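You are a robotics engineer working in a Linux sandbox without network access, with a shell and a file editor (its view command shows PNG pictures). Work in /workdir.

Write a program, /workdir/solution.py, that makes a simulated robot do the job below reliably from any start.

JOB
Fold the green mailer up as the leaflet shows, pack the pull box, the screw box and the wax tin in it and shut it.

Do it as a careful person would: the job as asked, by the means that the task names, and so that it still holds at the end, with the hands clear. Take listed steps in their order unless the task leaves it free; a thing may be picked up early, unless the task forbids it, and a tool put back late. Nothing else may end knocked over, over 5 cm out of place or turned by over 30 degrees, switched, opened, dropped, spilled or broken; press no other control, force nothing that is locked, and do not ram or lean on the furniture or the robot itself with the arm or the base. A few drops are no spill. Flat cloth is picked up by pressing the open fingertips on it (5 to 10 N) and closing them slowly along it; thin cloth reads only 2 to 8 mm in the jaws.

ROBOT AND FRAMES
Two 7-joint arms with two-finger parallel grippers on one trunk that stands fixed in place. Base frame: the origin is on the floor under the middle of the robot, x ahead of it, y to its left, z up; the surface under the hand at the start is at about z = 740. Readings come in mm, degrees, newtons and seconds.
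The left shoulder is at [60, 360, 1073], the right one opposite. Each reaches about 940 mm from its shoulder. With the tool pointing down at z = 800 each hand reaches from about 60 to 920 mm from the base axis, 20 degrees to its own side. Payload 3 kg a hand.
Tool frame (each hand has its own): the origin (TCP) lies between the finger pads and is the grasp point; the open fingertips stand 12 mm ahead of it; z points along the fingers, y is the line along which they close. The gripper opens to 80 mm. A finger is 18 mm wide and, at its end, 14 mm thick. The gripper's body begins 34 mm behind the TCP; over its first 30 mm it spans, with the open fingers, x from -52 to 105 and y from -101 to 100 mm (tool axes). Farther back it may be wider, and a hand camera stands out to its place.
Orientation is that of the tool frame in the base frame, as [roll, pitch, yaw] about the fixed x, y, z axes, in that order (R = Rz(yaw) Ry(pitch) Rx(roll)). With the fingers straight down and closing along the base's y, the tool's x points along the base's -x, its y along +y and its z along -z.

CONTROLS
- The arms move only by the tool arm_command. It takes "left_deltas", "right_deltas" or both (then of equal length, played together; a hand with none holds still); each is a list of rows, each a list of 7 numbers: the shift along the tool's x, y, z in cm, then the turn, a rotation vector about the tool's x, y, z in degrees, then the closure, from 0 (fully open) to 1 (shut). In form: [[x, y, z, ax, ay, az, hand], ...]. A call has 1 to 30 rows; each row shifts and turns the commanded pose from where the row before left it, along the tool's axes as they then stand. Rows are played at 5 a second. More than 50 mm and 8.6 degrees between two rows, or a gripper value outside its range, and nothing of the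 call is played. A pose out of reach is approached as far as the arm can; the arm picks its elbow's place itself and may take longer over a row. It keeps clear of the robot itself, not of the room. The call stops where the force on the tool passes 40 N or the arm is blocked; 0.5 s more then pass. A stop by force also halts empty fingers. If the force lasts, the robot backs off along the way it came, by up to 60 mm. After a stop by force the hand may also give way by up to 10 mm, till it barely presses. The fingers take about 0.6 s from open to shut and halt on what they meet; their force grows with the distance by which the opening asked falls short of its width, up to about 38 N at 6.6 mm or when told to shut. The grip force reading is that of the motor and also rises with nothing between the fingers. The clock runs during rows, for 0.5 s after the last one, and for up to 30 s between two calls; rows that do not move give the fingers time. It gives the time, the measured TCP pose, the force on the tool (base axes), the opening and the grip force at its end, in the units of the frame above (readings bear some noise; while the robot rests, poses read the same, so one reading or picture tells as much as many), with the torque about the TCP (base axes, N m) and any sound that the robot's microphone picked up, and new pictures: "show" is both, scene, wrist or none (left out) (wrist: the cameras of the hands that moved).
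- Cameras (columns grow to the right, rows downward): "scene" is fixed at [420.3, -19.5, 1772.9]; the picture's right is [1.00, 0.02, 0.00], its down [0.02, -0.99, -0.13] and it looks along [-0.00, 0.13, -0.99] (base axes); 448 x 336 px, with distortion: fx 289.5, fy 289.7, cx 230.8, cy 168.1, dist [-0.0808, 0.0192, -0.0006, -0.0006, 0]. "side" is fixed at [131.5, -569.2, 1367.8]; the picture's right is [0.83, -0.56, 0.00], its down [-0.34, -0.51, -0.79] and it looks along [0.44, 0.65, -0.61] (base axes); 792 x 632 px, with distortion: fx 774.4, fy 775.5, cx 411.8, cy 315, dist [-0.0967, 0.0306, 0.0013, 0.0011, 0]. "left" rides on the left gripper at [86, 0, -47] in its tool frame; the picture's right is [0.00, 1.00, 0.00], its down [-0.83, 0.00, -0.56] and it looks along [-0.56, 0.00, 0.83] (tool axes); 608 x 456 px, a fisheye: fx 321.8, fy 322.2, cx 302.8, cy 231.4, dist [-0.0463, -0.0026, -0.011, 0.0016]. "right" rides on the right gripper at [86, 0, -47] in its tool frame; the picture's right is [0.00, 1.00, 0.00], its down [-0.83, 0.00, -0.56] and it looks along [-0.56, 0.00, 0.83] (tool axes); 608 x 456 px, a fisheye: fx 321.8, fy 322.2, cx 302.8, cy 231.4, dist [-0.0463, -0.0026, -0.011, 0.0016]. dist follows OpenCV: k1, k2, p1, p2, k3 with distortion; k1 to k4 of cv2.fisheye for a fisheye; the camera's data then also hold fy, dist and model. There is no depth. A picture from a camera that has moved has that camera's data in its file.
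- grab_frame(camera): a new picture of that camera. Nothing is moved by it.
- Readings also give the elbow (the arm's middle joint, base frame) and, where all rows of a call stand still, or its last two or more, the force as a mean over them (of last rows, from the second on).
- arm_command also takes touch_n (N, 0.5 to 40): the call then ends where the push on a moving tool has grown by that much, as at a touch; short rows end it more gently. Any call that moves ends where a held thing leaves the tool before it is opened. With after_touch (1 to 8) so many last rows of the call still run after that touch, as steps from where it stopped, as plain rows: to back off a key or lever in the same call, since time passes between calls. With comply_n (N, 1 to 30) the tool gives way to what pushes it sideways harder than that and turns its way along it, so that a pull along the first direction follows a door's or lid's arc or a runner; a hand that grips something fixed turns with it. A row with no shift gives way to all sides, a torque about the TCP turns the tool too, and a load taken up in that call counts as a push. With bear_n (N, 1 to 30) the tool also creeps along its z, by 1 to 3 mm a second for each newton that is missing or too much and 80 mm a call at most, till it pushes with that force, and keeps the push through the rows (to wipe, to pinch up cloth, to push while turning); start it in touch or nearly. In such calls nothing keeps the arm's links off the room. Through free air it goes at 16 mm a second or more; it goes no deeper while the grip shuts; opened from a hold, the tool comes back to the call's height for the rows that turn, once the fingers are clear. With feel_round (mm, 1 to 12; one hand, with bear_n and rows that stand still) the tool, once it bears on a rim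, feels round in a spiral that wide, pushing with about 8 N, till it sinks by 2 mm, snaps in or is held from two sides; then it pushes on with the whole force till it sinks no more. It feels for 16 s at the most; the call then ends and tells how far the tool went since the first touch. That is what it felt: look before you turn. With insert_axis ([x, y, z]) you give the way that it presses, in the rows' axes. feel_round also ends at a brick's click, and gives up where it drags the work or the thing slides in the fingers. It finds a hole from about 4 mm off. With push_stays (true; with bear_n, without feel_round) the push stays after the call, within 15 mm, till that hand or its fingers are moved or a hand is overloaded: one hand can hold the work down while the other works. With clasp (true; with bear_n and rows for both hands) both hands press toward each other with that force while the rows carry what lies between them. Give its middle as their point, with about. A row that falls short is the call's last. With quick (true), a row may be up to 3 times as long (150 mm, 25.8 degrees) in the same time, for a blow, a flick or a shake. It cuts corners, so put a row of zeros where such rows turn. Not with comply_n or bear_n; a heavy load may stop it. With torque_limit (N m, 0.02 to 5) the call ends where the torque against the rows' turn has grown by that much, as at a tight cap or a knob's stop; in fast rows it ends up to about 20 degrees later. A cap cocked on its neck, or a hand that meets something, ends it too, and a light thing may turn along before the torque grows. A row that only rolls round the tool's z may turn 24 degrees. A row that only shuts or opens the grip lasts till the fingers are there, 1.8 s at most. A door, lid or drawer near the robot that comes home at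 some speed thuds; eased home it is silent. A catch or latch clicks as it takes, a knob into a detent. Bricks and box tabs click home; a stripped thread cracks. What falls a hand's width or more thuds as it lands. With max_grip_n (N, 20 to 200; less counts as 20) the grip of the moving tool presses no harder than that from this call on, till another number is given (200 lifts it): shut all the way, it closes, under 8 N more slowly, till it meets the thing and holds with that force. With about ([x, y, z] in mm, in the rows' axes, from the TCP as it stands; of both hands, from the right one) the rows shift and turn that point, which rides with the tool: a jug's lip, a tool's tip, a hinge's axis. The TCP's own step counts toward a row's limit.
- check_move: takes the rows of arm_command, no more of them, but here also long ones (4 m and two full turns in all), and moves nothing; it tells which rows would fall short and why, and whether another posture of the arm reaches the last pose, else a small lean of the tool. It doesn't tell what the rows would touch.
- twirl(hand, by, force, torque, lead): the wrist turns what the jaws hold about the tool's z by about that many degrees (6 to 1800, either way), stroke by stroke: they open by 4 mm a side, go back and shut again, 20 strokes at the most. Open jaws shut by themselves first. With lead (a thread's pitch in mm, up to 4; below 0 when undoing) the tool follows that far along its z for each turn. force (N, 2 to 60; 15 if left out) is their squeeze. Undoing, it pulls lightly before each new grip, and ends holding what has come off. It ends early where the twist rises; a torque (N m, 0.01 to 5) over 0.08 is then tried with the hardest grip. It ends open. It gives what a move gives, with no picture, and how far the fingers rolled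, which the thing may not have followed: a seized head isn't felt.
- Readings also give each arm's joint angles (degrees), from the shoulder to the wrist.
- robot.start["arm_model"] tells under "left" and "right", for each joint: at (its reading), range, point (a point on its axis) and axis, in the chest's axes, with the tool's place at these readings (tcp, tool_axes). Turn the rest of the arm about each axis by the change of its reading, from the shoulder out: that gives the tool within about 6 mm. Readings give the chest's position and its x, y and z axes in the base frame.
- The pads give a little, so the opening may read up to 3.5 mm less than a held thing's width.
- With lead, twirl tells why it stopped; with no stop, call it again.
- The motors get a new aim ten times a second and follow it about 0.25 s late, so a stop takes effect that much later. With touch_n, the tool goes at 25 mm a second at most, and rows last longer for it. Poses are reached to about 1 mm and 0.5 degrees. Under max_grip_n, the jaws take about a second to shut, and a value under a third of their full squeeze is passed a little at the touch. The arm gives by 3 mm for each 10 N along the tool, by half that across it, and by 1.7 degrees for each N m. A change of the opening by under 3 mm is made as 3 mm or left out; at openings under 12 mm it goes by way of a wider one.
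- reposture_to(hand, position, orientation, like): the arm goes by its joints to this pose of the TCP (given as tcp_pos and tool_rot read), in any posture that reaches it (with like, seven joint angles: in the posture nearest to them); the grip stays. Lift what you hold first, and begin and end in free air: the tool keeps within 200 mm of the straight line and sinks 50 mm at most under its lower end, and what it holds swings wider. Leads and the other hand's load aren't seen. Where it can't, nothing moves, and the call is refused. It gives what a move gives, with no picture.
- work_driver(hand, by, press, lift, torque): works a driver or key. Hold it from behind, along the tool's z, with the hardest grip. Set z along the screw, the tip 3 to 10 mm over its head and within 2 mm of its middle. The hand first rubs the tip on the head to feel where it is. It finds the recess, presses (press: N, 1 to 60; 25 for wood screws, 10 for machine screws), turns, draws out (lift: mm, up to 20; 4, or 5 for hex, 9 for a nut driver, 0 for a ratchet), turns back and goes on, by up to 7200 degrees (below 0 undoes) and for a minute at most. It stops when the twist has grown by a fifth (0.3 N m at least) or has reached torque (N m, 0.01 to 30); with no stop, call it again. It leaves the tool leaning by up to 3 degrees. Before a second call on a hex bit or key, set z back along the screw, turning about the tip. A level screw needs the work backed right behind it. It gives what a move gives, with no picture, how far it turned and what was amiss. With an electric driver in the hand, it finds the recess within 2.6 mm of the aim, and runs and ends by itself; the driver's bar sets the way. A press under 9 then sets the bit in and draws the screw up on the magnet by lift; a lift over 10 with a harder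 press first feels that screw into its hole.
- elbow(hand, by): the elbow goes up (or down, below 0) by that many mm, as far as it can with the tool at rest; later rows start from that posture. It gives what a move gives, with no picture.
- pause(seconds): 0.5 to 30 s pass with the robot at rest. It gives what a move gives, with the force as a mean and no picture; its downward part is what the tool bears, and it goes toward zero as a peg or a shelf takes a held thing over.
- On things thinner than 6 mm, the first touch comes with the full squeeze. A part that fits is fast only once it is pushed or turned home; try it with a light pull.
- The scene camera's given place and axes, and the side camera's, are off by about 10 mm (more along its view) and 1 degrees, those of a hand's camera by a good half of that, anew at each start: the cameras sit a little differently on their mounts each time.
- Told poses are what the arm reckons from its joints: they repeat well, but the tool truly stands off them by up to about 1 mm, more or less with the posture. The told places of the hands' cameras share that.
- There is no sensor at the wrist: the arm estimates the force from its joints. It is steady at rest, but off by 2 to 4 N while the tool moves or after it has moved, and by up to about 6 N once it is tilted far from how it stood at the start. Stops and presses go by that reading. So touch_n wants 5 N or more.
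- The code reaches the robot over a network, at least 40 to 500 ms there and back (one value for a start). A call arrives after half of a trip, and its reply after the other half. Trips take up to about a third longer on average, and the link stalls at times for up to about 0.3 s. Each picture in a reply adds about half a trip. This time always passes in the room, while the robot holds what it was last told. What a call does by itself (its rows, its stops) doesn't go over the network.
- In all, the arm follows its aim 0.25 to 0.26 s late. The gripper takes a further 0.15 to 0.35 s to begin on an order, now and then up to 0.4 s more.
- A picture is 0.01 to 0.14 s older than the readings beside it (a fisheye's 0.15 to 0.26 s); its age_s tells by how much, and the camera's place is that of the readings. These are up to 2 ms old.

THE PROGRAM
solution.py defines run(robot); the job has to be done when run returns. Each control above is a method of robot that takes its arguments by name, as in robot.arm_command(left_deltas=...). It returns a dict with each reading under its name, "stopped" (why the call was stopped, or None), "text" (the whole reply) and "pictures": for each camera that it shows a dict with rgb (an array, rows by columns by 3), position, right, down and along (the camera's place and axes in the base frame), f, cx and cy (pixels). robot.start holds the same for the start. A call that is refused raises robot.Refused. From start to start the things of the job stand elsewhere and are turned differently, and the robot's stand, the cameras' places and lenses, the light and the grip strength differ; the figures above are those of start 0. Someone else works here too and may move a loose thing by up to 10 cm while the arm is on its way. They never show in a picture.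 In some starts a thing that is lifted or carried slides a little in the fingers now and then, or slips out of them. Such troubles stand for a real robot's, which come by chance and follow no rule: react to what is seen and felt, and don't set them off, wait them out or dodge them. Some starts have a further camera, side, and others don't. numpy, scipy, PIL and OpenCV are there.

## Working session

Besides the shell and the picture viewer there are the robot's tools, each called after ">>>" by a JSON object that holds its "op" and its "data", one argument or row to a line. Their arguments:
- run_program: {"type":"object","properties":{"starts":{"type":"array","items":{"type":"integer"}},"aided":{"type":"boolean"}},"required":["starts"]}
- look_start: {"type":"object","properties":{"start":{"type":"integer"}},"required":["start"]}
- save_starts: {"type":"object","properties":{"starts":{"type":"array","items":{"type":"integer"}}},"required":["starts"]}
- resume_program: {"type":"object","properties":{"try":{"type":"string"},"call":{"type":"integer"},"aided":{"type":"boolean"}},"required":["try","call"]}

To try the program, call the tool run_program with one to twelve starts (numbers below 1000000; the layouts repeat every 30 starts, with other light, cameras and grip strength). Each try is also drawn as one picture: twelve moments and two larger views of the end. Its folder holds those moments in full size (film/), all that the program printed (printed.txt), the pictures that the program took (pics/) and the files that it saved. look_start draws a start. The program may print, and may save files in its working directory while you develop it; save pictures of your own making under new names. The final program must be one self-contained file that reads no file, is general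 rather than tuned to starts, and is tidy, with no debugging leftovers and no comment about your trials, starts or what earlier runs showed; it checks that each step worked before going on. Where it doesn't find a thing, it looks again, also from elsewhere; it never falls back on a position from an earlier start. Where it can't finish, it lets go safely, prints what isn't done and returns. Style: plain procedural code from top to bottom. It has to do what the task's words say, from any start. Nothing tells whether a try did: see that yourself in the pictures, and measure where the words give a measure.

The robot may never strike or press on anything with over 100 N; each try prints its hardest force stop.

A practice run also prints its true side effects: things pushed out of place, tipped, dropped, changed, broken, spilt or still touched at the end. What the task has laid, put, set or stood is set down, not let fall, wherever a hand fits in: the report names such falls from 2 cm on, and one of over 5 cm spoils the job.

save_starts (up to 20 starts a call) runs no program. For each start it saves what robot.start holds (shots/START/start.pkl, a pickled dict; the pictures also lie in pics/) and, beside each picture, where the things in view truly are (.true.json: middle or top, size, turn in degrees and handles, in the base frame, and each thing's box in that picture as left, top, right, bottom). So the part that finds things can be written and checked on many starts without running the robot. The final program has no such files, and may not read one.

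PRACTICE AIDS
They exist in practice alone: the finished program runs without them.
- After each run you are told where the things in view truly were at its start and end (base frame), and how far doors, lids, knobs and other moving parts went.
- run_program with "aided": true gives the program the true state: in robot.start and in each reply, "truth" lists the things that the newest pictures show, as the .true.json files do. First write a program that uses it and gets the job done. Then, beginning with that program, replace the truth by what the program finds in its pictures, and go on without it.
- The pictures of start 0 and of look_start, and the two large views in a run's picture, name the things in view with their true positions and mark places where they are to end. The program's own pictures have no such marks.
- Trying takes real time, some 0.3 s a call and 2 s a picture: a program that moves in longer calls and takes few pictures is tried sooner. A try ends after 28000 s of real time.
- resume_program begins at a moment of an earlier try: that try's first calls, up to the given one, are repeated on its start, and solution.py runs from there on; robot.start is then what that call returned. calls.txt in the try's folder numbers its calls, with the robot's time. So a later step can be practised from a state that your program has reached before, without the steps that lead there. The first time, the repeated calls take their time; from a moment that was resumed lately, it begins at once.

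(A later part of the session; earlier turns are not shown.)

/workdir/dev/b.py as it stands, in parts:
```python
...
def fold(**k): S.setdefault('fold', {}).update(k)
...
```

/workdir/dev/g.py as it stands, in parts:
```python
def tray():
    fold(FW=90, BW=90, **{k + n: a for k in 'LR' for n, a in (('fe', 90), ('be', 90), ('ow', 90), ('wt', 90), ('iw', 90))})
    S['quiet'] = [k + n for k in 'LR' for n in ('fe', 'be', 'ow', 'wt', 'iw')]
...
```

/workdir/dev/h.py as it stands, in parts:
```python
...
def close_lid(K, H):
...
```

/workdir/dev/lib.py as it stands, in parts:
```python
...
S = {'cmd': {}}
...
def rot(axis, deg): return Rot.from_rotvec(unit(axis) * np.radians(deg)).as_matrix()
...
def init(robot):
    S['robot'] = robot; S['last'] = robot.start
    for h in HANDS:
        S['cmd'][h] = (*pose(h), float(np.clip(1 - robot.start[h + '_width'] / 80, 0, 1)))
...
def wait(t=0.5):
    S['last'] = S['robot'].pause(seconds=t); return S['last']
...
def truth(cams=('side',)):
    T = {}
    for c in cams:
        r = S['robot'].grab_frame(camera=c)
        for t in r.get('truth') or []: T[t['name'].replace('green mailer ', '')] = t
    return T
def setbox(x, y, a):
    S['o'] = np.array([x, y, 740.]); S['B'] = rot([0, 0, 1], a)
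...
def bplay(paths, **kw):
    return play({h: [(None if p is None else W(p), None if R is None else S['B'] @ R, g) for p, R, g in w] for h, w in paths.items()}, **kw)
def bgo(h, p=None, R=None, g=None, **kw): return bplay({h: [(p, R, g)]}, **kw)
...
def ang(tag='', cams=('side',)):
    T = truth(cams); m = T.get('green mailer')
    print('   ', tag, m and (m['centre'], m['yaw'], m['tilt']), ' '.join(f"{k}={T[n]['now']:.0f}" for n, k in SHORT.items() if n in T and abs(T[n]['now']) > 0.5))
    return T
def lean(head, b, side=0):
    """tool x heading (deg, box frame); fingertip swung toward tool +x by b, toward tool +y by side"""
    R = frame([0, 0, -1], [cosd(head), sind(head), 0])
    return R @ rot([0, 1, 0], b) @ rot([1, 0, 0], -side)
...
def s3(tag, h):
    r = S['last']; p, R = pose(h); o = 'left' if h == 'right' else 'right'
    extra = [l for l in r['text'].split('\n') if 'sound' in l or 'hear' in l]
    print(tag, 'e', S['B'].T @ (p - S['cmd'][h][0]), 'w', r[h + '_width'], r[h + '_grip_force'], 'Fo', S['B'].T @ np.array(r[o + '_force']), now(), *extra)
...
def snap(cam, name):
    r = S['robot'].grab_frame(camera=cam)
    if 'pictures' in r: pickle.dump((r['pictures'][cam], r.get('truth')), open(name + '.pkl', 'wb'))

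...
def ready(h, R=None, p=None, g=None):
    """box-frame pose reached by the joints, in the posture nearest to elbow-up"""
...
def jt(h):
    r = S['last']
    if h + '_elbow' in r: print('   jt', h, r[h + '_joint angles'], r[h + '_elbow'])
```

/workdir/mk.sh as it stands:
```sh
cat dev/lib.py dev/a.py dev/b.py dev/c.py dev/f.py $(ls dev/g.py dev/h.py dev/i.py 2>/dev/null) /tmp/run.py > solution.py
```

```bash
cd /workdir; cat dev/geo.py dev/mock.py /tmp/dry.py dev/cam.py
```

```text
"""Offline clearance checker and kinematic mock robot."""
import numpy as np, pickle
from scipy.spatial.transform import Rotation as Rot
def rotm(axis, deg): return Rot.from_rotvec(np.asarray(axis, float) * np.radians(deg)).as_matrix()
# name: (parent, hinge point, outward direction, box u0,u1,v0,v1)
PAN = {'base': (None, None, None, (-56.5, 56.5, -93.5, 93.5)),
       'FW': ('base', (-56.5, 0), (-1, 0), (-114.5, -56.5, -90.5, 90.5)),
       'BW': ('base', (56.5, 0), (1, 0), (56.5, 115.5, -90.5, 90.5)),
       'LID': ('BW', (115.5, 0), (1, 0), (115.5, 225, -82, 82)),
       'TF': ('LID', (225, 0), (1, 0), (225, 278, -78, 78))}
for k, s in (('L', 1), ('R', -1)):
    def vv(a, b): return tuple(sorted((s * a, s * b)))
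    PAN[k + 'fe'] = ('FW', (0, s * 90), (0, s), (-112, -59, *vv(90, 142)))
    PAN[k + 'be'] = ('BW', (0, s * 90), (0, s), (59, 112, *vv(90, 142)))
    PAN[k + 'wg'] = ('LID', (0, s * 82), (0, s), (130, 215, *vv(82, 132)))
    PAN[k + 'ow'] = ('base', (0, s * 93.5), (0, s), (-58, 58, *vv(93.5, 153)))
    PAN[k + 'wt'] = (k + 'ow', (0, s * 153), (0, s), (-55, 55, *vv(153, 160)))
    PAN[k + 'iw'] = (k + 'wt', (0, s * 160), (0, s), (-53, 53, *vv(160, 216)))
def panels(fold):
    T = {'base': (np.eye(3), np.zeros(3))}
    for n, (par, h, o, b) in PAN.items():
        if par:
            R = rotm(np.cross([*o, 0], [0, 0, 1]), fold.get(n, 0)); h = np.array([*h, 1.5])
            Rp, tp = T[par]; T[n] = (Rp @ R, Rp @ (h - R @ h) + tp)
    return {n: (R, t, np.array([PAN[n][3][0], PAN[n][3][2], 0.]), np.array([PAN[n][3][1], PAN[n][3][3], 3.])) for n, (R, t) in T.items()}
def handboxes(w):
    B = {'body': ((-21, -101, -100), (21, 101, -35)), 'block': ((-52, -17, -80), (-21, 17, -44)),
         'stalk': ((21, -6, -100), (55, 6, -78)), 'stalk2': ((55, -6, -90), (85, 6, -66)), 'cam': ((76, -14, -84), (113, 14, -48)),
         'flange': ((-33, -33, -115), (33, 33, -90)), 'wrist': ((-46, -46, -260), (46, 46, -115))}
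    for n, s in (('+', 1), ('-', -1)):
        for m, (a, b, z0, z1) in (('tip', (0, 14, -6, 12)), ('mid', (2, 20, -14, -6)), ('root', (2, 26, -35, -14))):
            y = sorted((s * (w / 2 + a), s * (w / 2 + b))); B[m + n] = ((-9.5, y[0], z0), (9.5, y[1], z1))
    return {n: (np.array(a, float), np.array(b, float)) for n, (a, b) in B.items()}
def surf(lo, hi, d=7):
    ax = [np.linspace(a, b, max(2, int(np.ceil((b - a) / d)) + 1)) for a, b in zip(lo, hi)]
    P = np.stack(np.meshgrid(*ax, indexing='ij'), -1).reshape(-1, 3)
    on = (np.isclose(P, lo) | np.isclose(P, hi)).sum(1)
    return P[on >= 2] if np.prod(hi - lo) > 2e5 and 0 else P[on >= 1]
def sdf(P, lo, hi):
    q = np.abs(P - (lo + hi) / 2) - (hi - lo) / 2
_c = {}
def pts(lo, hi):
    k = (*np.round(hi - lo, 1),)
    if k not in _c: _c[k] = surf(np.zeros(3), hi - lo, 5 if max(hi - lo) < 60 else 8)
    return _c[k] + lo
def dist(A, B, far=30):
    Ra, ta, la, ha = A; Rb, tb, lb, hb = B
    ca = Ra @ (la + ha) / 2 + ta
    if sdf((Rb.T @ (ca - tb))[None], lb, hb)[0] - np.linalg.norm(ha - la) / 2 > far: return far
    R = Rb.T @ Ra; t = Rb.T @ (ta - tb)
    return min(sdf(pts(la, ha) @ R.T + t, lb, hb).min(), sdf((pts(lb, hb) - t) @ R, la, ha).min())
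def hand(p, R, w): return {n: (R, np.asarray(p, float), a, b) for n, (a, b) in handboxes(w).items()}
def clear(hands, fold=None, lim=8, skip=()):
    """hands: {name: (p,R,w)} in the box frame"""
    H = {h: hand(*v) for h, v in hands.items()}; out = {}
    P = panels(fold) if fold is not None else {}
    for h, parts in H.items():
        for n, A in parts.items():
            z = (pts(A[2], A[3]) @ A[0].T + A[1])[:, 2].min()
            if not n.startswith('tip') and z < lim: out[f'{h[0]}.{n}/table'] = z
            if n.startswith('tip') and z < -.5: out[f'{h[0]}.{n}/table'] = z
            for m, B in P.items():
                if m in skip and n[:3] in ('tip', 'mid', 'roo'): continue
                d = dist(A, B)
                if d < (lim if n[:3] not in ('tip', 'mid', 'roo') else 3): out[f'{h[0]}.{n}/{m}'] = d
    if len(H) == 2:
        a, b = H.values()
        for n, A in a.items():
            for m, B in b.items():
                d = dist(A, B)
                if d < lim + 4: out[f'{n}><{m}'] = d
    return out
def show(tag, out): print(tag, ' '.join(f'{k}={v:.0f}' for k, v in sorted(out.items(), key=lambda kv: kv[1])[:10]))
import numpy as np
from scipy.spatial.transform import Rotation as Rot
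import geo
class Mock:
    class Refused(Exception): pass
    def __init__(s, S, poses, lim=6):
        s.S = S; s.P = {h: [np.array(p, float), R, g] for h, (p, R, g) in poses.items()}; s.t = 0; s.lim = lim; s.start = s.reply()
    def reply(s):
        r = {'time_s': round(s.t, 1), 'stopped': None, 'text': '', 'truth': []}
        for h, (p, R, g) in s.P.items():
            r.update({h + '_tcp_pos': p.copy(), h + '_tool_rot': Rot.from_matrix(R).as_euler('xyz', degrees=True), h + '_force': [0, 0, 0], h + '_torque': [0, 0, 0], h + '_width': 80 * (1 - g), h + '_grip_force': 5})
        return r
    def pause(s, seconds): s.t += seconds; return s.reply()
    def grab_frame(s, camera): return s.reply()
    def arm_command(s, **kw):
        rows = {h: kw[h + '_deltas'] for h in s.P if h + '_deltas' in kw}; worst = {}
        for i in range(len(next(iter(rows.values())))):
            for h in rows:
                d = rows[h][i]; p, R, g = s.P[h]
                s.P[h] = [p + R @ np.array(d[:3]) * 10, R @ Rot.from_rotvec(np.radians(d[3:6])).as_matrix(), d[6]]
            s.t += .2
            B, o = s.S['B'], s.S['o']
            out = geo.clear({h: (B.T @ (p - o), B.T @ R, max(80 * (1 - g), 0)) for h, (p, R, g) in s.P.items()}, s.S.get('fold'), s.lim, s.S.get('skip', ()))
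            for h in rows:
                p, R, g = s.P[h]; d = np.linalg.norm(p - 207 * R[:, 2] - [60, 360 if h == 'left' else -360, 1073])
                if d < 320: out[h[0] + '.near'] = d - 320
                if d > 740: out[h[0] + '.far'] = 740 - d
            for k, v in out.items():
                if v < worst.get(k, (99, 0))[0]: worst[k] = (v, i)
        if worst: print('      !', ' '.join(f'{k}={v:.0f}@{i}' for k, (v, i) in sorted(worst.items(), key=lambda kv: kv[1])[:7]))
        return s.reply()
import sys; sys.path[:0]=['/workdir','/workdir/dev']
from solution import *; from mock import Mock
setbox(412,2,0)
run(Mock(S,{'left':(W([-86,226,168]),RW(90,1),.5),'right':(W([0,-230,170]),sidepose(-1,65,90),0.6)}))
import numpy as np, cv2, pickle
def project(c, P):
    P = np.asarray(P, float); d = P - c['position']
    x, y, z = d @ c['right'], d @ c['down'], d @ c['along']
    k = c['dist']
    if c['model'] == 'fisheye':
        r = np.hypot(x, y) + 1e-9; t = np.arctan2(r, z)
        s = t * (1 + k[0]*t**2 + k[1]*t**4 + k[2]*t**6 + k[3]*t**8) / r
        a, b = x*s, y*s
    else:
        x, y = x/z, y/z; r2 = x*x+y*y; s = 1 + k[0]*r2 + k[1]*r2**2 + k[4]*r2**3
        a = x*s + 2*k[2]*x*y + k[3]*(r2+2*x*x); b = y*s + k[2]*(r2+2*y*y) + 2*k[3]*x*y
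    return np.stack([c['f']*a + c['cx'], c['fy']*b + c['cy']], -1)
def rect(c, o, u, v, ur, vr, s):
    a = np.arange(ur[0], ur[1], 1/s); b = np.arange(vr[0], vr[1], 1/s)
    P = np.asarray(o,float) + a[None,:,None]*np.asarray(u,float) + b[:,None,None]*np.asarray(v,float)
    m = project(c, P).astype(np.float32)
    return cv2.remap(np.ascontiguousarray(c['rgb'][:,:,::-1]), m[...,0], m[...,1], cv2.INTER_CUBIC)
```

View /workdir/start0/pics/000_scene.png

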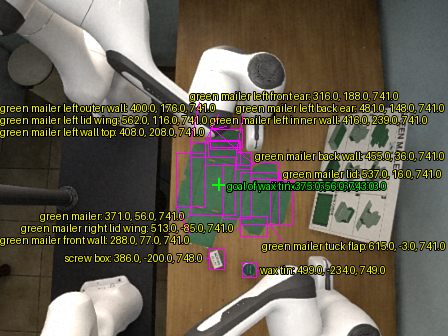

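```bash
cd /workdir; ls shots/0 shots/0/pics; cat shots/0/pics/000_scene.true.json | head -c 3000; ls view; ls runs | tail -5; ls runs/039_start2 runs/039_start2/film
```

```text
shots/0:
pics
start.pkl

shots/0/pics:
000_left.json
000_left.png
000_left.true.json
000_right.json
000_right.png
000_right.true.json
000_scene.json
000_scene.png
000_scene.true.json
000_side.json
000_side.png
000_side.true.json
{"time_s": 0.0, "things": [{"name": "green mailer", "centre": [371.0, 56.0, 741.0], "size": [186.0, 113.0, 3.0], "yaw": -104.0, "tilt": 0, "foot_top_z": [740.0, 743.0], "box": [191, 157, 235, 215]}, {"name": "pull box", "centre": [474.0, 386.0, 753.0], "size": [110.0, 48.0, 27.0], "yaw": -145.0, "tilt": 0, "foot_top_z": [740.0, 767.0]}, {"name": "green mailer inside", "top": [375.0, 56.0, 743.0], "size": [142.0, 86.0], "yaw": -104.0}, {"name": "screw box", "centre": [386.0, -200.0, 748.0], "size": [56.0, 36.0, 17.0], "yaw": -69.0, "tilt": 0, "foot_top_z": [740.0, 757.0], "box": [209, 249, 224, 269]}, {"name": "wax tin", "centre": [499.0, -234.0, 749.0], "size": [49.0, 49.0, 18.0], "yaw": -90.0, "tilt": 0, "foot_top_z": [740.0, 758.0], "box": [242, 262, 256, 277]}, {"name": "green mailer left inner wall", "centre": [416.0, 239.0, 741.0], "handles": [[421.0, 260.0, 741.0]], "moves": "turns", "axis": [0.97, -0.24, 0.0], "pivot": [409.0, 211.0, 741.0], "now": 0.0, "shut_open": [90.0, 0.0], "box": [210, 129, 242, 147]}, {"name": "green mailer left back ear", "centre": [481.0, 148.0, 741.0], "handles": [[482.0, 168.0, 741.0]], "moves": "turns", "axis": [0.97, -0.24, 0.0], "pivot": [477.0, 123.0, 741.0], "now": 0.0, "shut_open": [90.0, 0.0], "box": [236, 152, 251, 169]}, {"name": "green mailer left wall top", "centre": [408.0, 208.0, 741.0], "moves": "turns", "axis": [0.97, -0.24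, 0.0], "pivot": [407.0, 204.0, 741.0], "now": 0.0, "shut_open": [90.0, 0.0], "box": [210, 140, 239, 149]}, {"name": "green mailer left outer wall", "centre": [400.0, 176.0, 741.0], "moves": "turns", "axis": [0.97, -0.24, 0.0], "pivot": [393.0, 147.0, 741.0], "now": -0.0, "shut_open": [90.0, 0.0], "box": [205, 141, 240, 165]}, {"name": "green mailer left lid wing", "centre": [562.0, 116.0, 741.0], "handles": [[578.0, 133.0, 741.0]], "moves": "turns", "axis": [0.97, -0.24, 0.0], "pivot": [555.0, 96.0, 741.0], "now": 0.0, "shut_open": [90.0, 0.0], "box": [251, 162, 278, 179]}, {"name": "green mailer left front ear", "centre": [316.0, 188.0, 741.0], "handles": [[325.0, 206.0, 741.0]], "moves": "turns", "axis": [0.97, -0.24, 0.0], "pivot": [308.0, 164.0, 741.0], "now": -0.0, "shut_open": [90.0, 0.0], "box": [190, 142, 208, 157]}, {"name": "green mailer back wall", "centre": [455.0, 36.0, 741.0], "moves": "turns", "axis": [-0.24, -0.97, 0.0], "pivot": [426.0, 43.0, 741.0], "now": -0.0, "shut_open": [90.0, 0.0], "box": [223, 165, 251, 218]}, {"name": "green mailer lid", "centre": [537.0, 16.0, 741.0], "moves": "turns", "axis": [-0.24, -0.97, 0.0], "pivot": [483.0, 29.0, 741.0], "now": -0.0, "shut_open": [90.0, 0.0], "box": [240, 172, 279, 224]}, {"name": "green mailer right lid wing", "centre": [513.0, -85.0, 741.0], "handles": [[519.0, -107.0, 741.0]], "moves": "turns", "axis": [-0.97, 0.24, 0.0], "pivot": [516.0, -63.0, 741.0], "now": 0.0, "shut_open": [90.0, 0.0], "box": [240, 216, 267, 236]}, {"name": "green mailer front wall", "centre": [288.0, 77.0, 741.0], "moves": "turns", "axb0.png
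b1.png
c.png
h.png
items.png
leaf0.png
leaf1.png
rects.png
scenes0.png
scenes1.png
035_start2
036_start2
037_start2
038_start2
039_start2
runs/039_start2:
calls.txt
film
film.png
pics
printed.txt
solution.py

runs/039_start2/film:
00_552s.png
01_552s.png
02_582s.png
03_582s.png
04_614s.png
05_614s.png
06_650s.png
07_650s.png
08_698s.png
09_698s.png
10_721s.png
11_721s.png
```

View /workdir/view/leaf0.png

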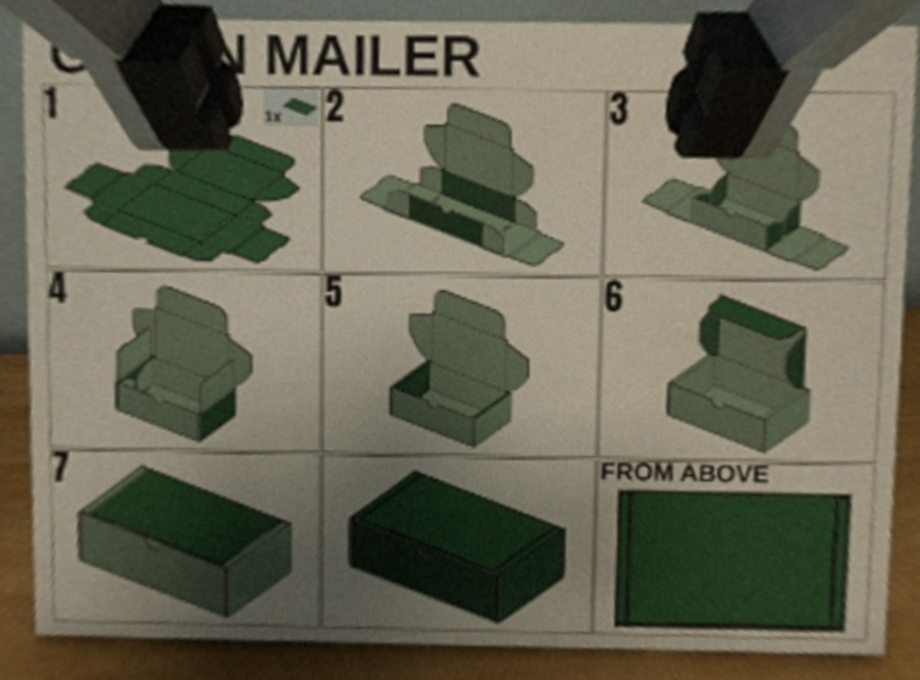

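View /workdir/view/rects.png

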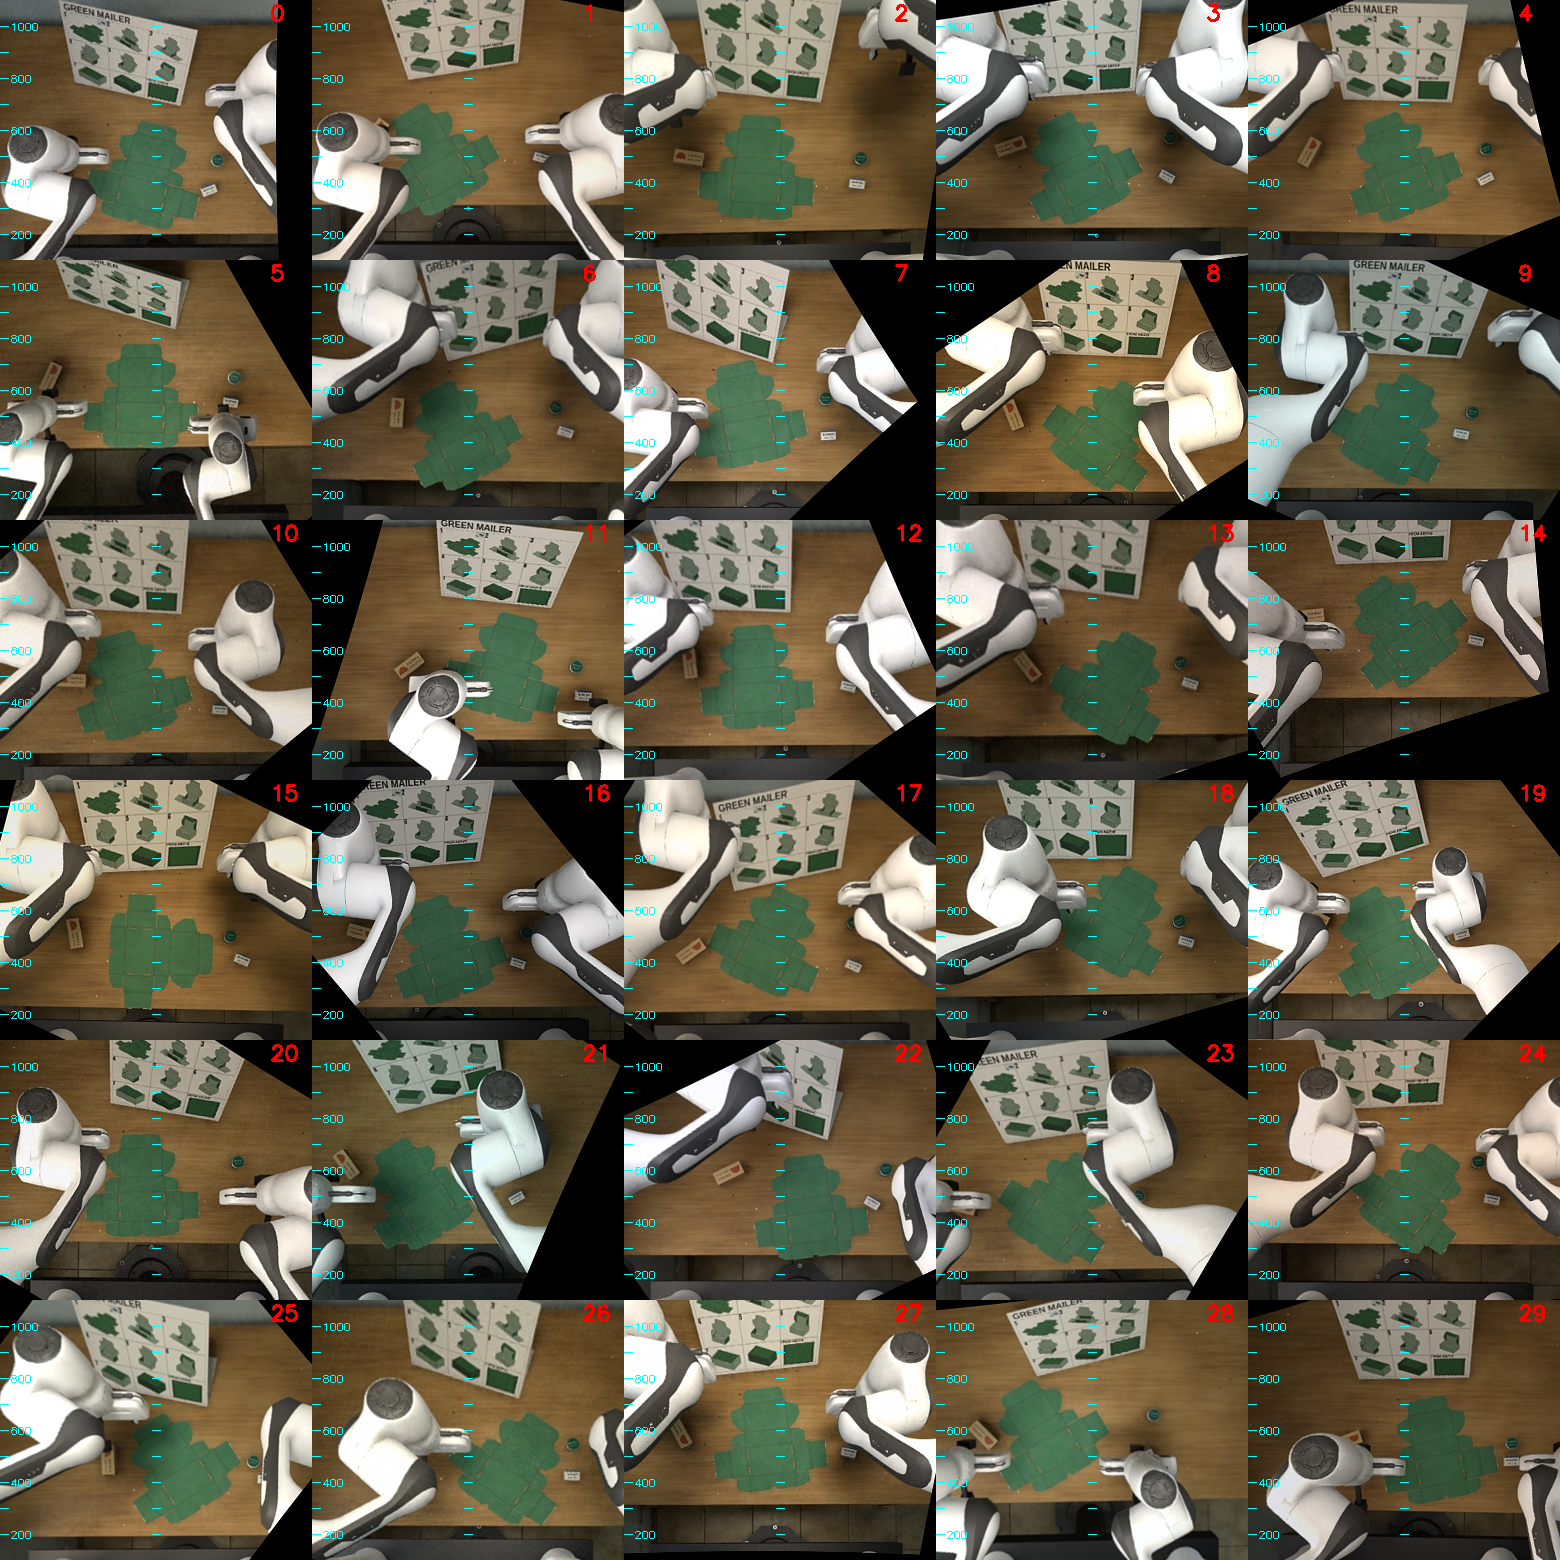

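View /workdir/view/scenes0.png

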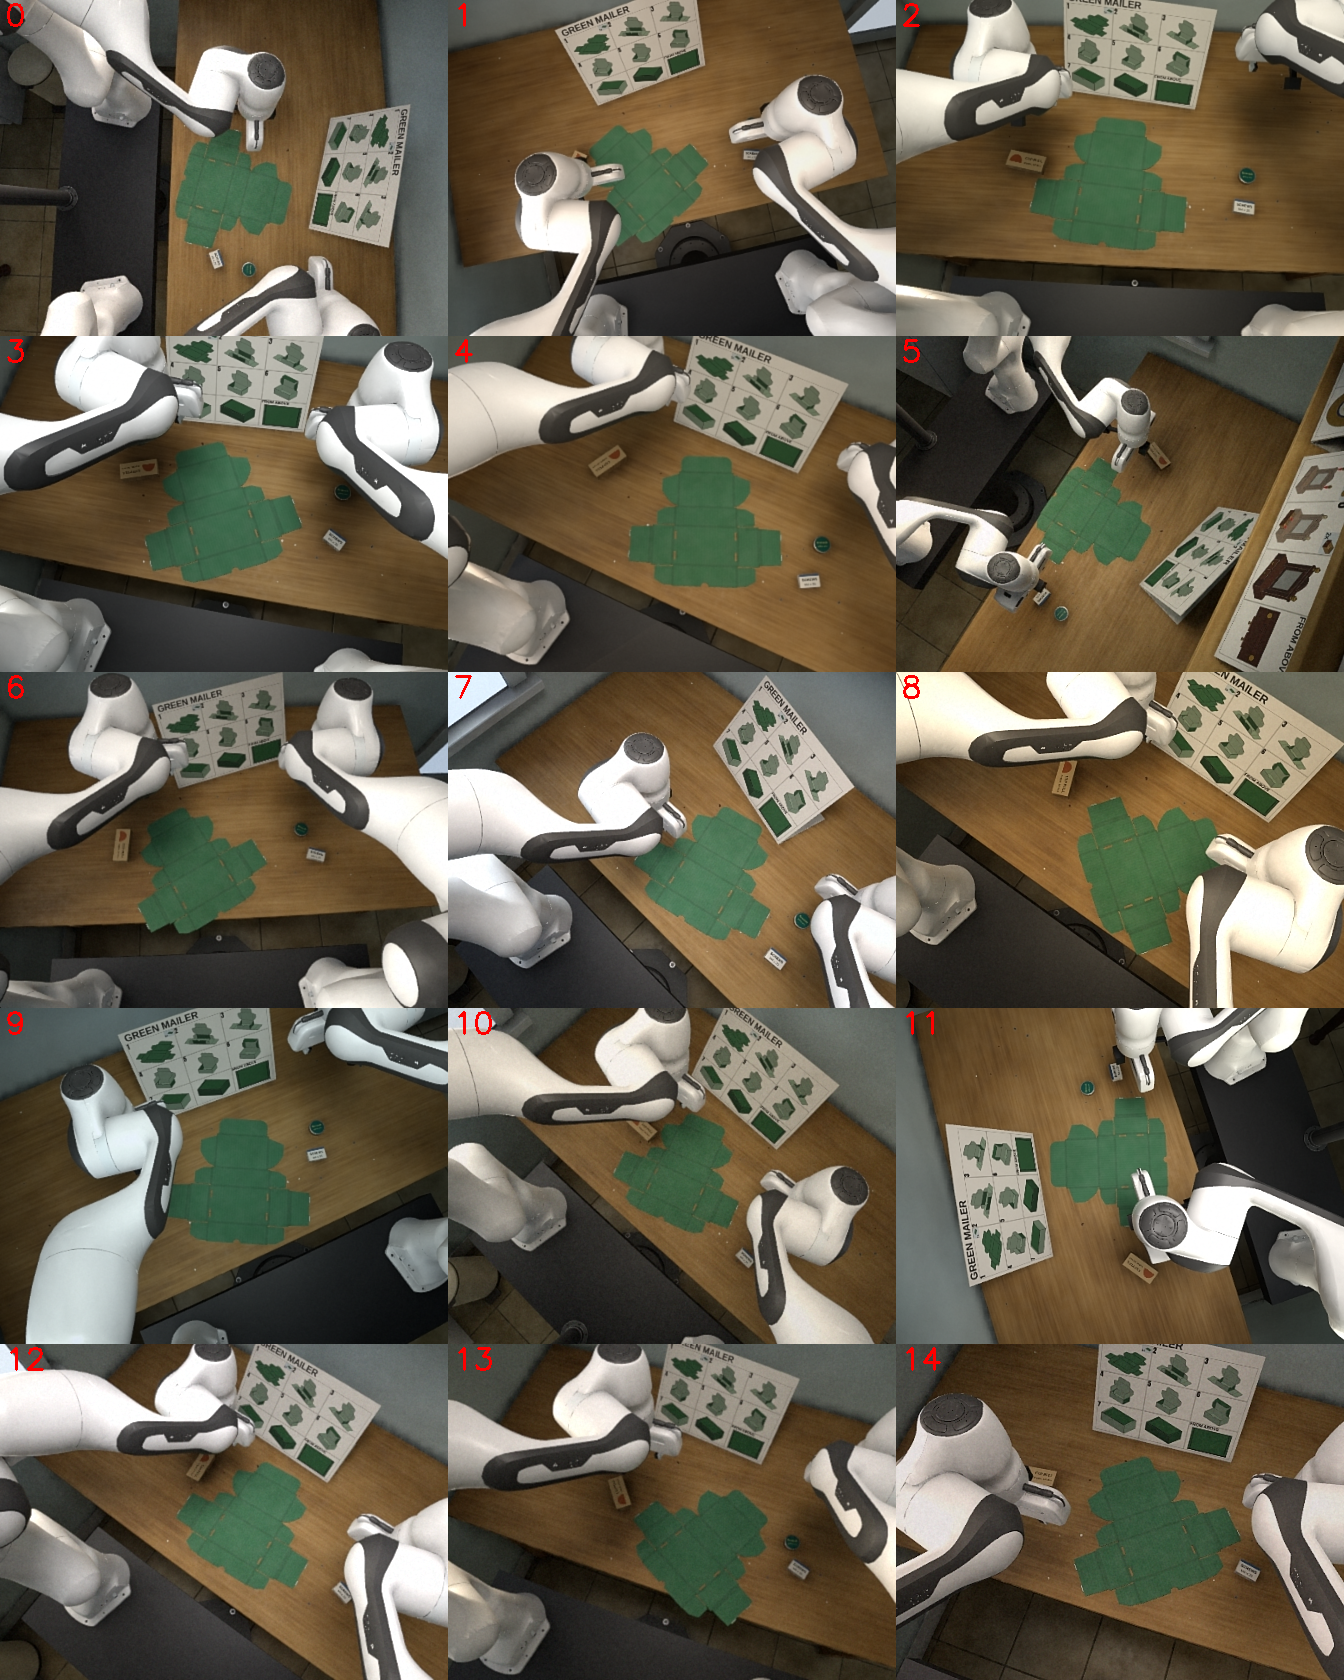

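```bash
cd /workdir; cat > dev/i.py <<'E'
def item(n):
    T = truth(('side', 'scene')); t = T[n]; p = S['B'].T @ (np.array(t['centre']) - S['o'])
    return p, t['yaw']
def items():
    T = truth(('scene', 'side'))
    print('   ', [(n, T[n]['centre'], T[n]['yaw'], T[n]['tilt']) for n in ('green mailer', 'pull box', 'screw box', 'wax tin') if n in T])
def pick(h, p, head, top, depth, o):
    R = lean(head, 0); ready(h, R, [p[0], p[1], 200], 1 - o / 80)
    bplay({h: [([p[0], p[1], top + 30], R, None)]}); bgo(h, [p[0], p[1], top + 12 - depth], step=10); bgo(h, g=1.); s3('picked', h)
    bgo(h, [p[0], p[1], 130]); s3('up', h); jt(h)
def pack():
    p, a = item('pull box') if 'Mock' not in str(S['robot']) else ([87, 332, 0], -96)
    pick('left', p, a + 180, 27, 11, 76)
    R = rot([0, 1, 0], -10) @ lean(90, 0)
    bplay({'left': [([0, 0, 130], R, None), ([0, 0, 75], R, None)]}); bgo('left', [6, 0, 39], step=6); s3('low', 'left')
    bgo('left', g=1 - 54 / 80); s3('open', 'left'); bplay({'left': [([0, 0, 75], R, None), ([-10, 0, 130], R, None)]}, step=10); items()
    R = lean(180, 0)
    bplay({'left': [([-32, 0, 130], R, .4), ([-32, 0, 70], R, None)]}); bgo('left', [-32, 0, 32], step=8); s3('low', 'left')
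    bgo('left', [-1, 0, 32], step=4); s3('pushed', 'left'); bplay({'left': [([-8, 0, 32], R, None), ([-8, 0, 130], R, None), ([50, 280, 200], R, None)]}); items()
    p, a = item('screw box') if 'Mock' not in str(S['robot']) else ([-26, -280, 0], -98)
    pick('right', p, a + 270, 17, 10, 80)
    bplay({'right': [([-18, -15, 130], R, None), ([-18, -15, 75], R, None)]}); bplay({'right': [([-18, -25, 50], R, None), ([-18, -26, 33], R, None)]}, step=6); s3('low', 'right')
    bgo('right', g=1 - 61 / 80); s3('open', 'right'); bplay({'right': [([-18, -26, 75], R, None), ([-18, -26, 130], R, None), ([50, -280, 200], R, None)]}, step=15); items()
    p, a = item('wax tin') if 'Mock' not in str(S['robot']) else ([70, -300, 0], -98)
    pick('right', p, 180, 18, 10, 76)
    bplay({'right': [([-21, 20, 130], R, None), ([-21, 20, 75], R, None)]}); bplay({'right': [([-21, 29, 50], R, None), ([-21, 30, 34], R, None)]}, step=6); s3('low', 'right')
    bgo('right', g=1 - 54 / 80); s3('open', 'right'); bplay({'right': [([-21, 30, 75], R, None), ([-21, 30, 130], R, None)]}, step=15); snap('right', 'packed'); bgo('right', [50, -280, 200]); items()
E
cat > /tmp/run.py <<'E'
def run(robot):
    init(robot); setbox(412, 1, 0); tray(); fold(Rwg=86, Lwg=88, LID=-60, TF=60); S['jt'] = 1; S['quiet'] += ['FW', 'LID', 'TF', 'BW', 'Lwg', 'Rwg']
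    pack()
    close_lid('right', 'left'); wait(10)
    if 'Mock' not in str(robot): ang(); items()
E
sh mk.sh; python /tmp/dry.py 2>&1 | head -50
```

```text
picked e [0. 0. 0.] w 0.0 5 Fo [0. 0. 0.] None 
up e [0. 0. 0.] w 0.0 5 Fo [0. 0. 0.] None 
      ! l.body/LID=3@6 l.body/FW=4@6
low e [-0.  0.  0.] w 0.0 5 Fo [0. 0. 0.] None 
      ! l.root+/LID=0@0 l.root+/BW=1@0 l.body/LID=3@0 l.body/FW=4@0
open e [-0.  0.  0.] w 54.0 5 Fo [0. 0. 0.] None 
    []
      ! l.body/Lwt=4@4 l.body/Rwt=4@4 l.body/Liw=6@4 l.body/Riw=6@4 l.body/Low=6@4 l.body/Row=6@4
low e [-0.  0. -0.] w 48.0 5 Fo [0. 0. 0.] None 
      ! l.body/Lwt=4@0 l.body/Rwt=4@0 l.body/Liw=6@0 l.body/Riw=6@0 l.body/Low=6@0 l.body/Row=6@0
pushed e [-0.  0. -0.] w 48.0 5 Fo [0. 0. 0.] None 
      ! l.body/Lwt=4@0 l.body/Rwt=4@0 l.body/Liw=6@0 l.body/Riw=6@0 l.body/Low=6@0 l.body/Row=6@0
    []
picked e [ 0.  0. -0.] w 0.0 5 Fo [0. 0. 0.] None 
up e [ 0.  0. -0.] w 0.0 5 Fo [0. 0. 0.] None 
      ! r.body/Rwt=5@7
low e [ 0. -0.  0.] w 0.0 5 Fo [0. 0. 0.] None 
      ! r.root-/Riw=2@0 r.body/Rwt=5@0
open e [ 0. -0.  0.] w 61.0 5 Fo [0. 0. 0.] None 
      ! r.root-/Riw=2@0
    []
picked e [ 0.  0. -0.] w 0.0 5 Fo [0. 0. 0.] None 
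up e [ 0.  0. -0.] w 0.0 5 Fo [0. 0. 0.] None 
low e [ 0.  0. -0.] w 0.0 5 Fo [0. 0. 0.] None 
      ! r.root+/Liw=2@0
open e [ 0.  0. -0.] w 54.0 5 Fo [0. 0. 0.] None 
      ! r.root+/Liw=2@0
    []
side e [0. 0. 0.] w 0.0 5 Fo [0. 0. 0.] None 
behind e [-0.  0.  0.] w 42.0 5 Fo [0. 0. 0.] None 
touch e [-0.  0.  0.] w 42.0 5 Fo [0. 0. 0.] None 
a -30 e [-0.  0. -0.] w 42.0 5 Fo [0. 0. 0.] None 
a 0 e [-0.  0. -0.] w 42.0 5 Fo [0. 0. 0.] None 
      ! l.block/Lwg=5@0
a 15 e [-0.  0. -0.] w 42.0 5 Fo [0. 0. 0.] None 
      ! l.near=-12@7 l.block/Lwg=4@0
let go e [-0.  0. -0.] w 32.0 5 Fo [0. 0. 0.] None 
a 36 e [-0.  0.  0.] w 42.0 5 Fo [0. 0. 0.] None 
a 48 e [-0.  0.  0.] w 42.0 5 Fo [0. 0. 0.] None 
backstop e [-0.  0.  0.] w 80.0 5 Fo [0. 0. 0.] None 
a 52 98 e [-0.  0.  0.] w 42.0 5 Fo [0. 0. 0.] None 
a 56 107 e [-0.  0.  0.] w 42.0 5 Fo [0. 0. 0.] None 
a 60 110 e [-0.  0.  0.] w 42.0 5 Fo [0. 0. 0.] None 
a 64 110 e [-0.  0.  0.] w 42.0 5 Fo [0. 0. 0.] None 
a 68 106 e [-0.  0.  0.] w 42.0 5 Fo [0. 0. 0.] None 
opened e [-0.  0.  0.] w 80.0 5 Fo [0. 0. 0.] None 
a 76 [-61.1 -35.   80.3] F [0. 0. 0.] None 
a 84 [-63.1 -35.   72.7] F [0. 0. 0.] None 
a 90 [-63.5 -35.   66.9] F [0. 0. 0.] None 
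a 93 [-63.4 -35.   62.8] F [0. 0. 0.] None 
```

>>> {"op": "resume_program", "data": {
  "try": "038_start2",
  "call": 181,
  "aided": true
}}

```text
start 2: the program ran to its end; ended at 806 s after 87 calls; force stops 0; side effects: none; picture: runs/040_start2/film.png
truly, at the start (base frame, mm): green mailer middle [380.0, 88.0, 741.0], turned -95.0 degrees; pull box middle [494.0, 335.0, 753.0], turned -100.0 degrees; green mailer inside top [384.0, 88.0, 743.0], turned -95.0 degrees; screw box middle [386.0, -291.0, 748.0], turned -98.0 degrees; wax tin middle [480.0, -307.0, 749.0], turned -96.0 degrees; green mailer left lid wing middle [560.0, 176.0, 741.0], turned to 0.0 degrees (shut 90.0, open 0.0); green mailer left back ear middle [474.0, 195.0, 741.0], turned to 0.0 degrees (shut 90.0, open 0.0); green mailer left inner wall middle [396.0, 276.0, 741.0], turned to 0.0 degrees (shut 90.0, open 0.0); green mailer left wall top middle [394.0, 244.0, 741.0], turned to 0.0 degrees (shut 90.0, open 0.0); green mailer left outer wall middle [391.0, 211.0, 741.0], turned to -0.0 degrees (shut 90.0, open 0.0); green mailer lid middle [550.0, 73.0, 741.0], turned to -0.0 degrees (shut 90.0, open 0.0); green mailer back wall middle [466.0, 81.0, 741.0], turned to -0.0 degrees (shut 90.0, open 0.0); green mailer tuck flap middle [630.0, 66.0, 741.0], turned to -0.0 degrees (shut 90.0, open 0.0); green mailer left front ear middle [306.0, 210.0, 741.0], turned to -0.0 degrees (shut 90.0, open 0.0); green mailer right lid wing middle [541.0, -30.0, 741.0], turned to 0.0 degrees (shut 90.0, open 0.0); mailer leaflet middle [824.0, 32.0, 873.0], turned -97.0 degrees
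truly, at the end (base frame, mm): green mailer middle [411.0, 1.0, 741.0], turned -90.0 degrees; pull box middle [441.0, 5.0, 756.0], turned -90.0 degrees; green mailer inside top [415.0, 1.0, 743.0], turned -90.0 degrees; green mailer left wall top middle [411.0, 91.0, 801.0], turned to 82.7 degrees (shut 90.0, open 0.0); green mailer right wall top middle [412.0, -90.0, 801.0], turned to 81.7 degrees (shut 90.0, open 0.0); green mailer left outer wall middle [411.0, 94.0, 771.0], turned to 89.6 degrees (shut 90.0, open 0.0); green mailer left inner wall middle [411.0, 87.0, 772.0], turned to 96.6 degrees (shut 90.0, open 0.0); green mailer left lid wing middle [412.0, 83.0, 777.0], turned to 89.0 degrees (shut 90.0, open 0.0); green mailer right outer wall middle [412.0, -93.0, 771.0], turned to 89.6 degrees (shut 90.0, open 0.0); green mailer right lid wing middle [413.0, -82.0, 776.0], turned to 89.0 degrees (shut 90.0, open 0.0); green mailer right inner wall middle [412.0, -86.0, 772.0], turned to 97.6 degrees (shut 90.0, open 0.0); green mailer right back ear middle [443.0, -89.0, 769.0], turned to 89.5 degrees (shut 90.0, open 0.0); green mailer back wall middle [467.0, 1.0, 771.0], turned to 91.1 degrees (shut 90.0, open 0.0); green mailer lid middle [412.0, 1.0, 798.0], turned to 91.3 degrees (shut 90.0, open 0.0); green mailer front wall middle [355.0, 0.0, 771.0], turned to 89.3 degrees (shut 90.0, open 0.0); green mailer tuck flap middle [358.0, 0.0, 770.0], turned to 88.2 degrees (shut 90.0, open 0.0)
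truly, parts that move: green mailer left lid wing turns from 90 (shut) to 0 (open) degrees: 0 at the start, 0 to 89 on the way, 89 at the end; green mailer left back ear turns from 90 (shut) to 0 (open) degrees: 0 at the start, 0 to 89.5 on the way, 89.5 at the end; green mailer left inner wall turns from 90 (shut) to 0 (open) degrees: 0 at the start, 0 to 97.8 on the way, 96.6 at the end; green mailer left wall top turns from 90 (shut) to 0 (open) degrees: 0 at the start, 0 to 82.7 on the way, 82.7 at the end; green mailer left outer wall turns from 90 (shut) to 0 (open) degrees: -0 at the start, -0 to 89.7 on the way, 89.6 at the end; green mailer lid turns from 90 (shut) to 0 (open) degrees: -0 at the start, -60.3 to 91.3 on the way, 91.3 at the end; green mailer back wall turns from 90 (shut) to 0 (open) degrees: -0 at the start, -0 to 91.3 on the way, 91.1 at the end; green mailer tuck flap turns from 90 (shut) to 0 (open) degrees: -0 at the start, -0 to 106.8 on the way, 88.2 at the end
-0.4  0.   0.2] w 42.1 0.0 Fo [0.1 3.  5.1] ([414.0, 1.0, 741.0], -90.0, 0) 
touch e [-0.6  0.   0.6] w 42.0 0.1 Fo [0.1 3.1 5.5] ([414.0, 1.0, 741.0], -90.0, 0) 
a -30 e [-0.8  0.   0.8] w 42.0 0.1 Fo [-0.4  3.2  6.2] ([414.0, 1.0, 741.0], -90.0, 0) 
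a 0 e [-0.7  0.   0.9] w 42.1 0.0 Fo [-0.5  3.5  6.4] ([414.0, 1.0, 741.0], -90.0, 0) 
a 15 e [-0.6  0.1  1.5] w 42.1 0.6 Fo [-0.1  2.8  5.3] ([414.0, 1.0, 741.0], -90.0, 0) 
   jt right [60.1, 5.9, -18.8, 137.5, 4.6, 38.0, -52.2] [138.0, -278.0, 1379.1]
let go e [0.1 0.7 0.2] w 32.3 0.0 Fo [0.9 0.3 2.2] ([415.0, 1.0, 741.0], -90.0, 0) 
a 36 e [-0.6 -0.2  0.7] w 42.1 0.5 Fo [-0.1  0.9 -0.6] ([415.0, 1.0, 741.0], -90.0, 0) 
a 48 e [-0.7 -0.2  0.8] w 42.1 0.3 Fo [-0.2  0.8 -0.6] ([416.0, 1.0, 741.0], -90.0, 0) 
  ready left [ 0.4 -0.1 -0.1] [-1.3, 32.2, 11.7, 101.3, 1.6, 91.5, 10.7] [297.1, 348.9, 1297.3]
backstop e [ 0.9 -0.4  0.7] w 79.9 0.1 Fo [0.4 2.  2. ] ([413.0, 1.0, 741.0], -89.0, 0) 
   jt left [15.2, 47.4, 18.8, 93.9, 9.1, 79.3, 28.4] [328.8, 259.9, 1228.9]
a 52 98 e [-1.  -0.1  1.3] w 42.1 0.3 Fo [ 4.7  1.8 -0.8] ([413.0, 1.0, 741.0], -89.0, 0) 
a 56 107 e [-1.3 -0.1  1.4] w 42.3 0.9 Fo [ 5.5  1.8 -0.5] ([413.0, 1.0, 741.0], -89.0, 0) 
a 60 110 e [-1.2  0.1  1.2] w 42.1 1.6 Fo [ 4.9  1.8 -0.5] ([413.0, 1.0, 741.0], -89.0, 0) 
a 64 110 e [-1.6  0.   1.4] w 42.3 1.8 Fo [ 5.4  2.3 -0.9] ([413.0, 1.0, 741.0], -89.0, 0) 
a 68 106 e [-0.8 -0.2  2. ] w 42.1 1.1 Fo [ 5.1  2.2 -1. ] ([413.0, 1.0, 741.0], -89.0, 0) 
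opened e [-0.5 -0.5  0.7] w 79.9 0.0 Fo [ 2.8  2.  -0.6] ([412.0, 1.0, 741.0], -90.0, 0) 
a 76 [-61.6 -35.1  82. ] F [ 1.8 -0.5  2.9] ([412.0, 1.0, 741.0], -90.0, 0) 
a 84 [-63.4 -34.8  73.9] F [ 3.1  0.8 -0.5] ([412.0, 1.0, 741.0], -90.0, 0) 
a 90 [-64.5 -34.8  68.5] F [ 1.4 -0.1  1.7] ([411.0, 0.0, 741.0], -90.0, 0) 
a 93 [-64.4 -34.8  64.4] F [ 1.8 -0.3  1.5] ([411.0, 0.0, 741.0], -90.0, 0) 
up 3 [-64.2 -34.7  70.1] F [ 2.3  1.4 -1.7] ([411.0, 1.0, 741.0], -90.0, 0) 
up 8 [-64.  -34.8  75.6] F [ 0.6  1.5 -1.4] ([411.0, 1.0, 741.0], -90.0, 0) 
up 20 [-64.8 -35.1  88. ] F [ 0.8  2.4 -0.6] ([411.0, 1.0, 741.0], -90.0, 0) 
up 60 [-64.2 -34.9 127.3] F [ 1.6  1.3 -0.3] ([411.0, 1.0, 741.0], -90.0, 0) 
     ([411.0, 1.0, 741.0], -90.0, 0) BW=91 LID=91 Low=90 Lwt=83 Liw=97 Lwg=89 Rbe=90 Row=90 Rwt=82 Riw=98 Rwg=89
    [('green mailer', [411.0, 1.0, 741.0], -90.0, 0), ('pull box', [441.0, 5.0, 756.0], -90.0, 0), ('screw box', [391.0, -22.0, 751.0], -90.0, 0), ('wax tin', [388.0, 34.0, 752.0], -96.0, 0)]
```

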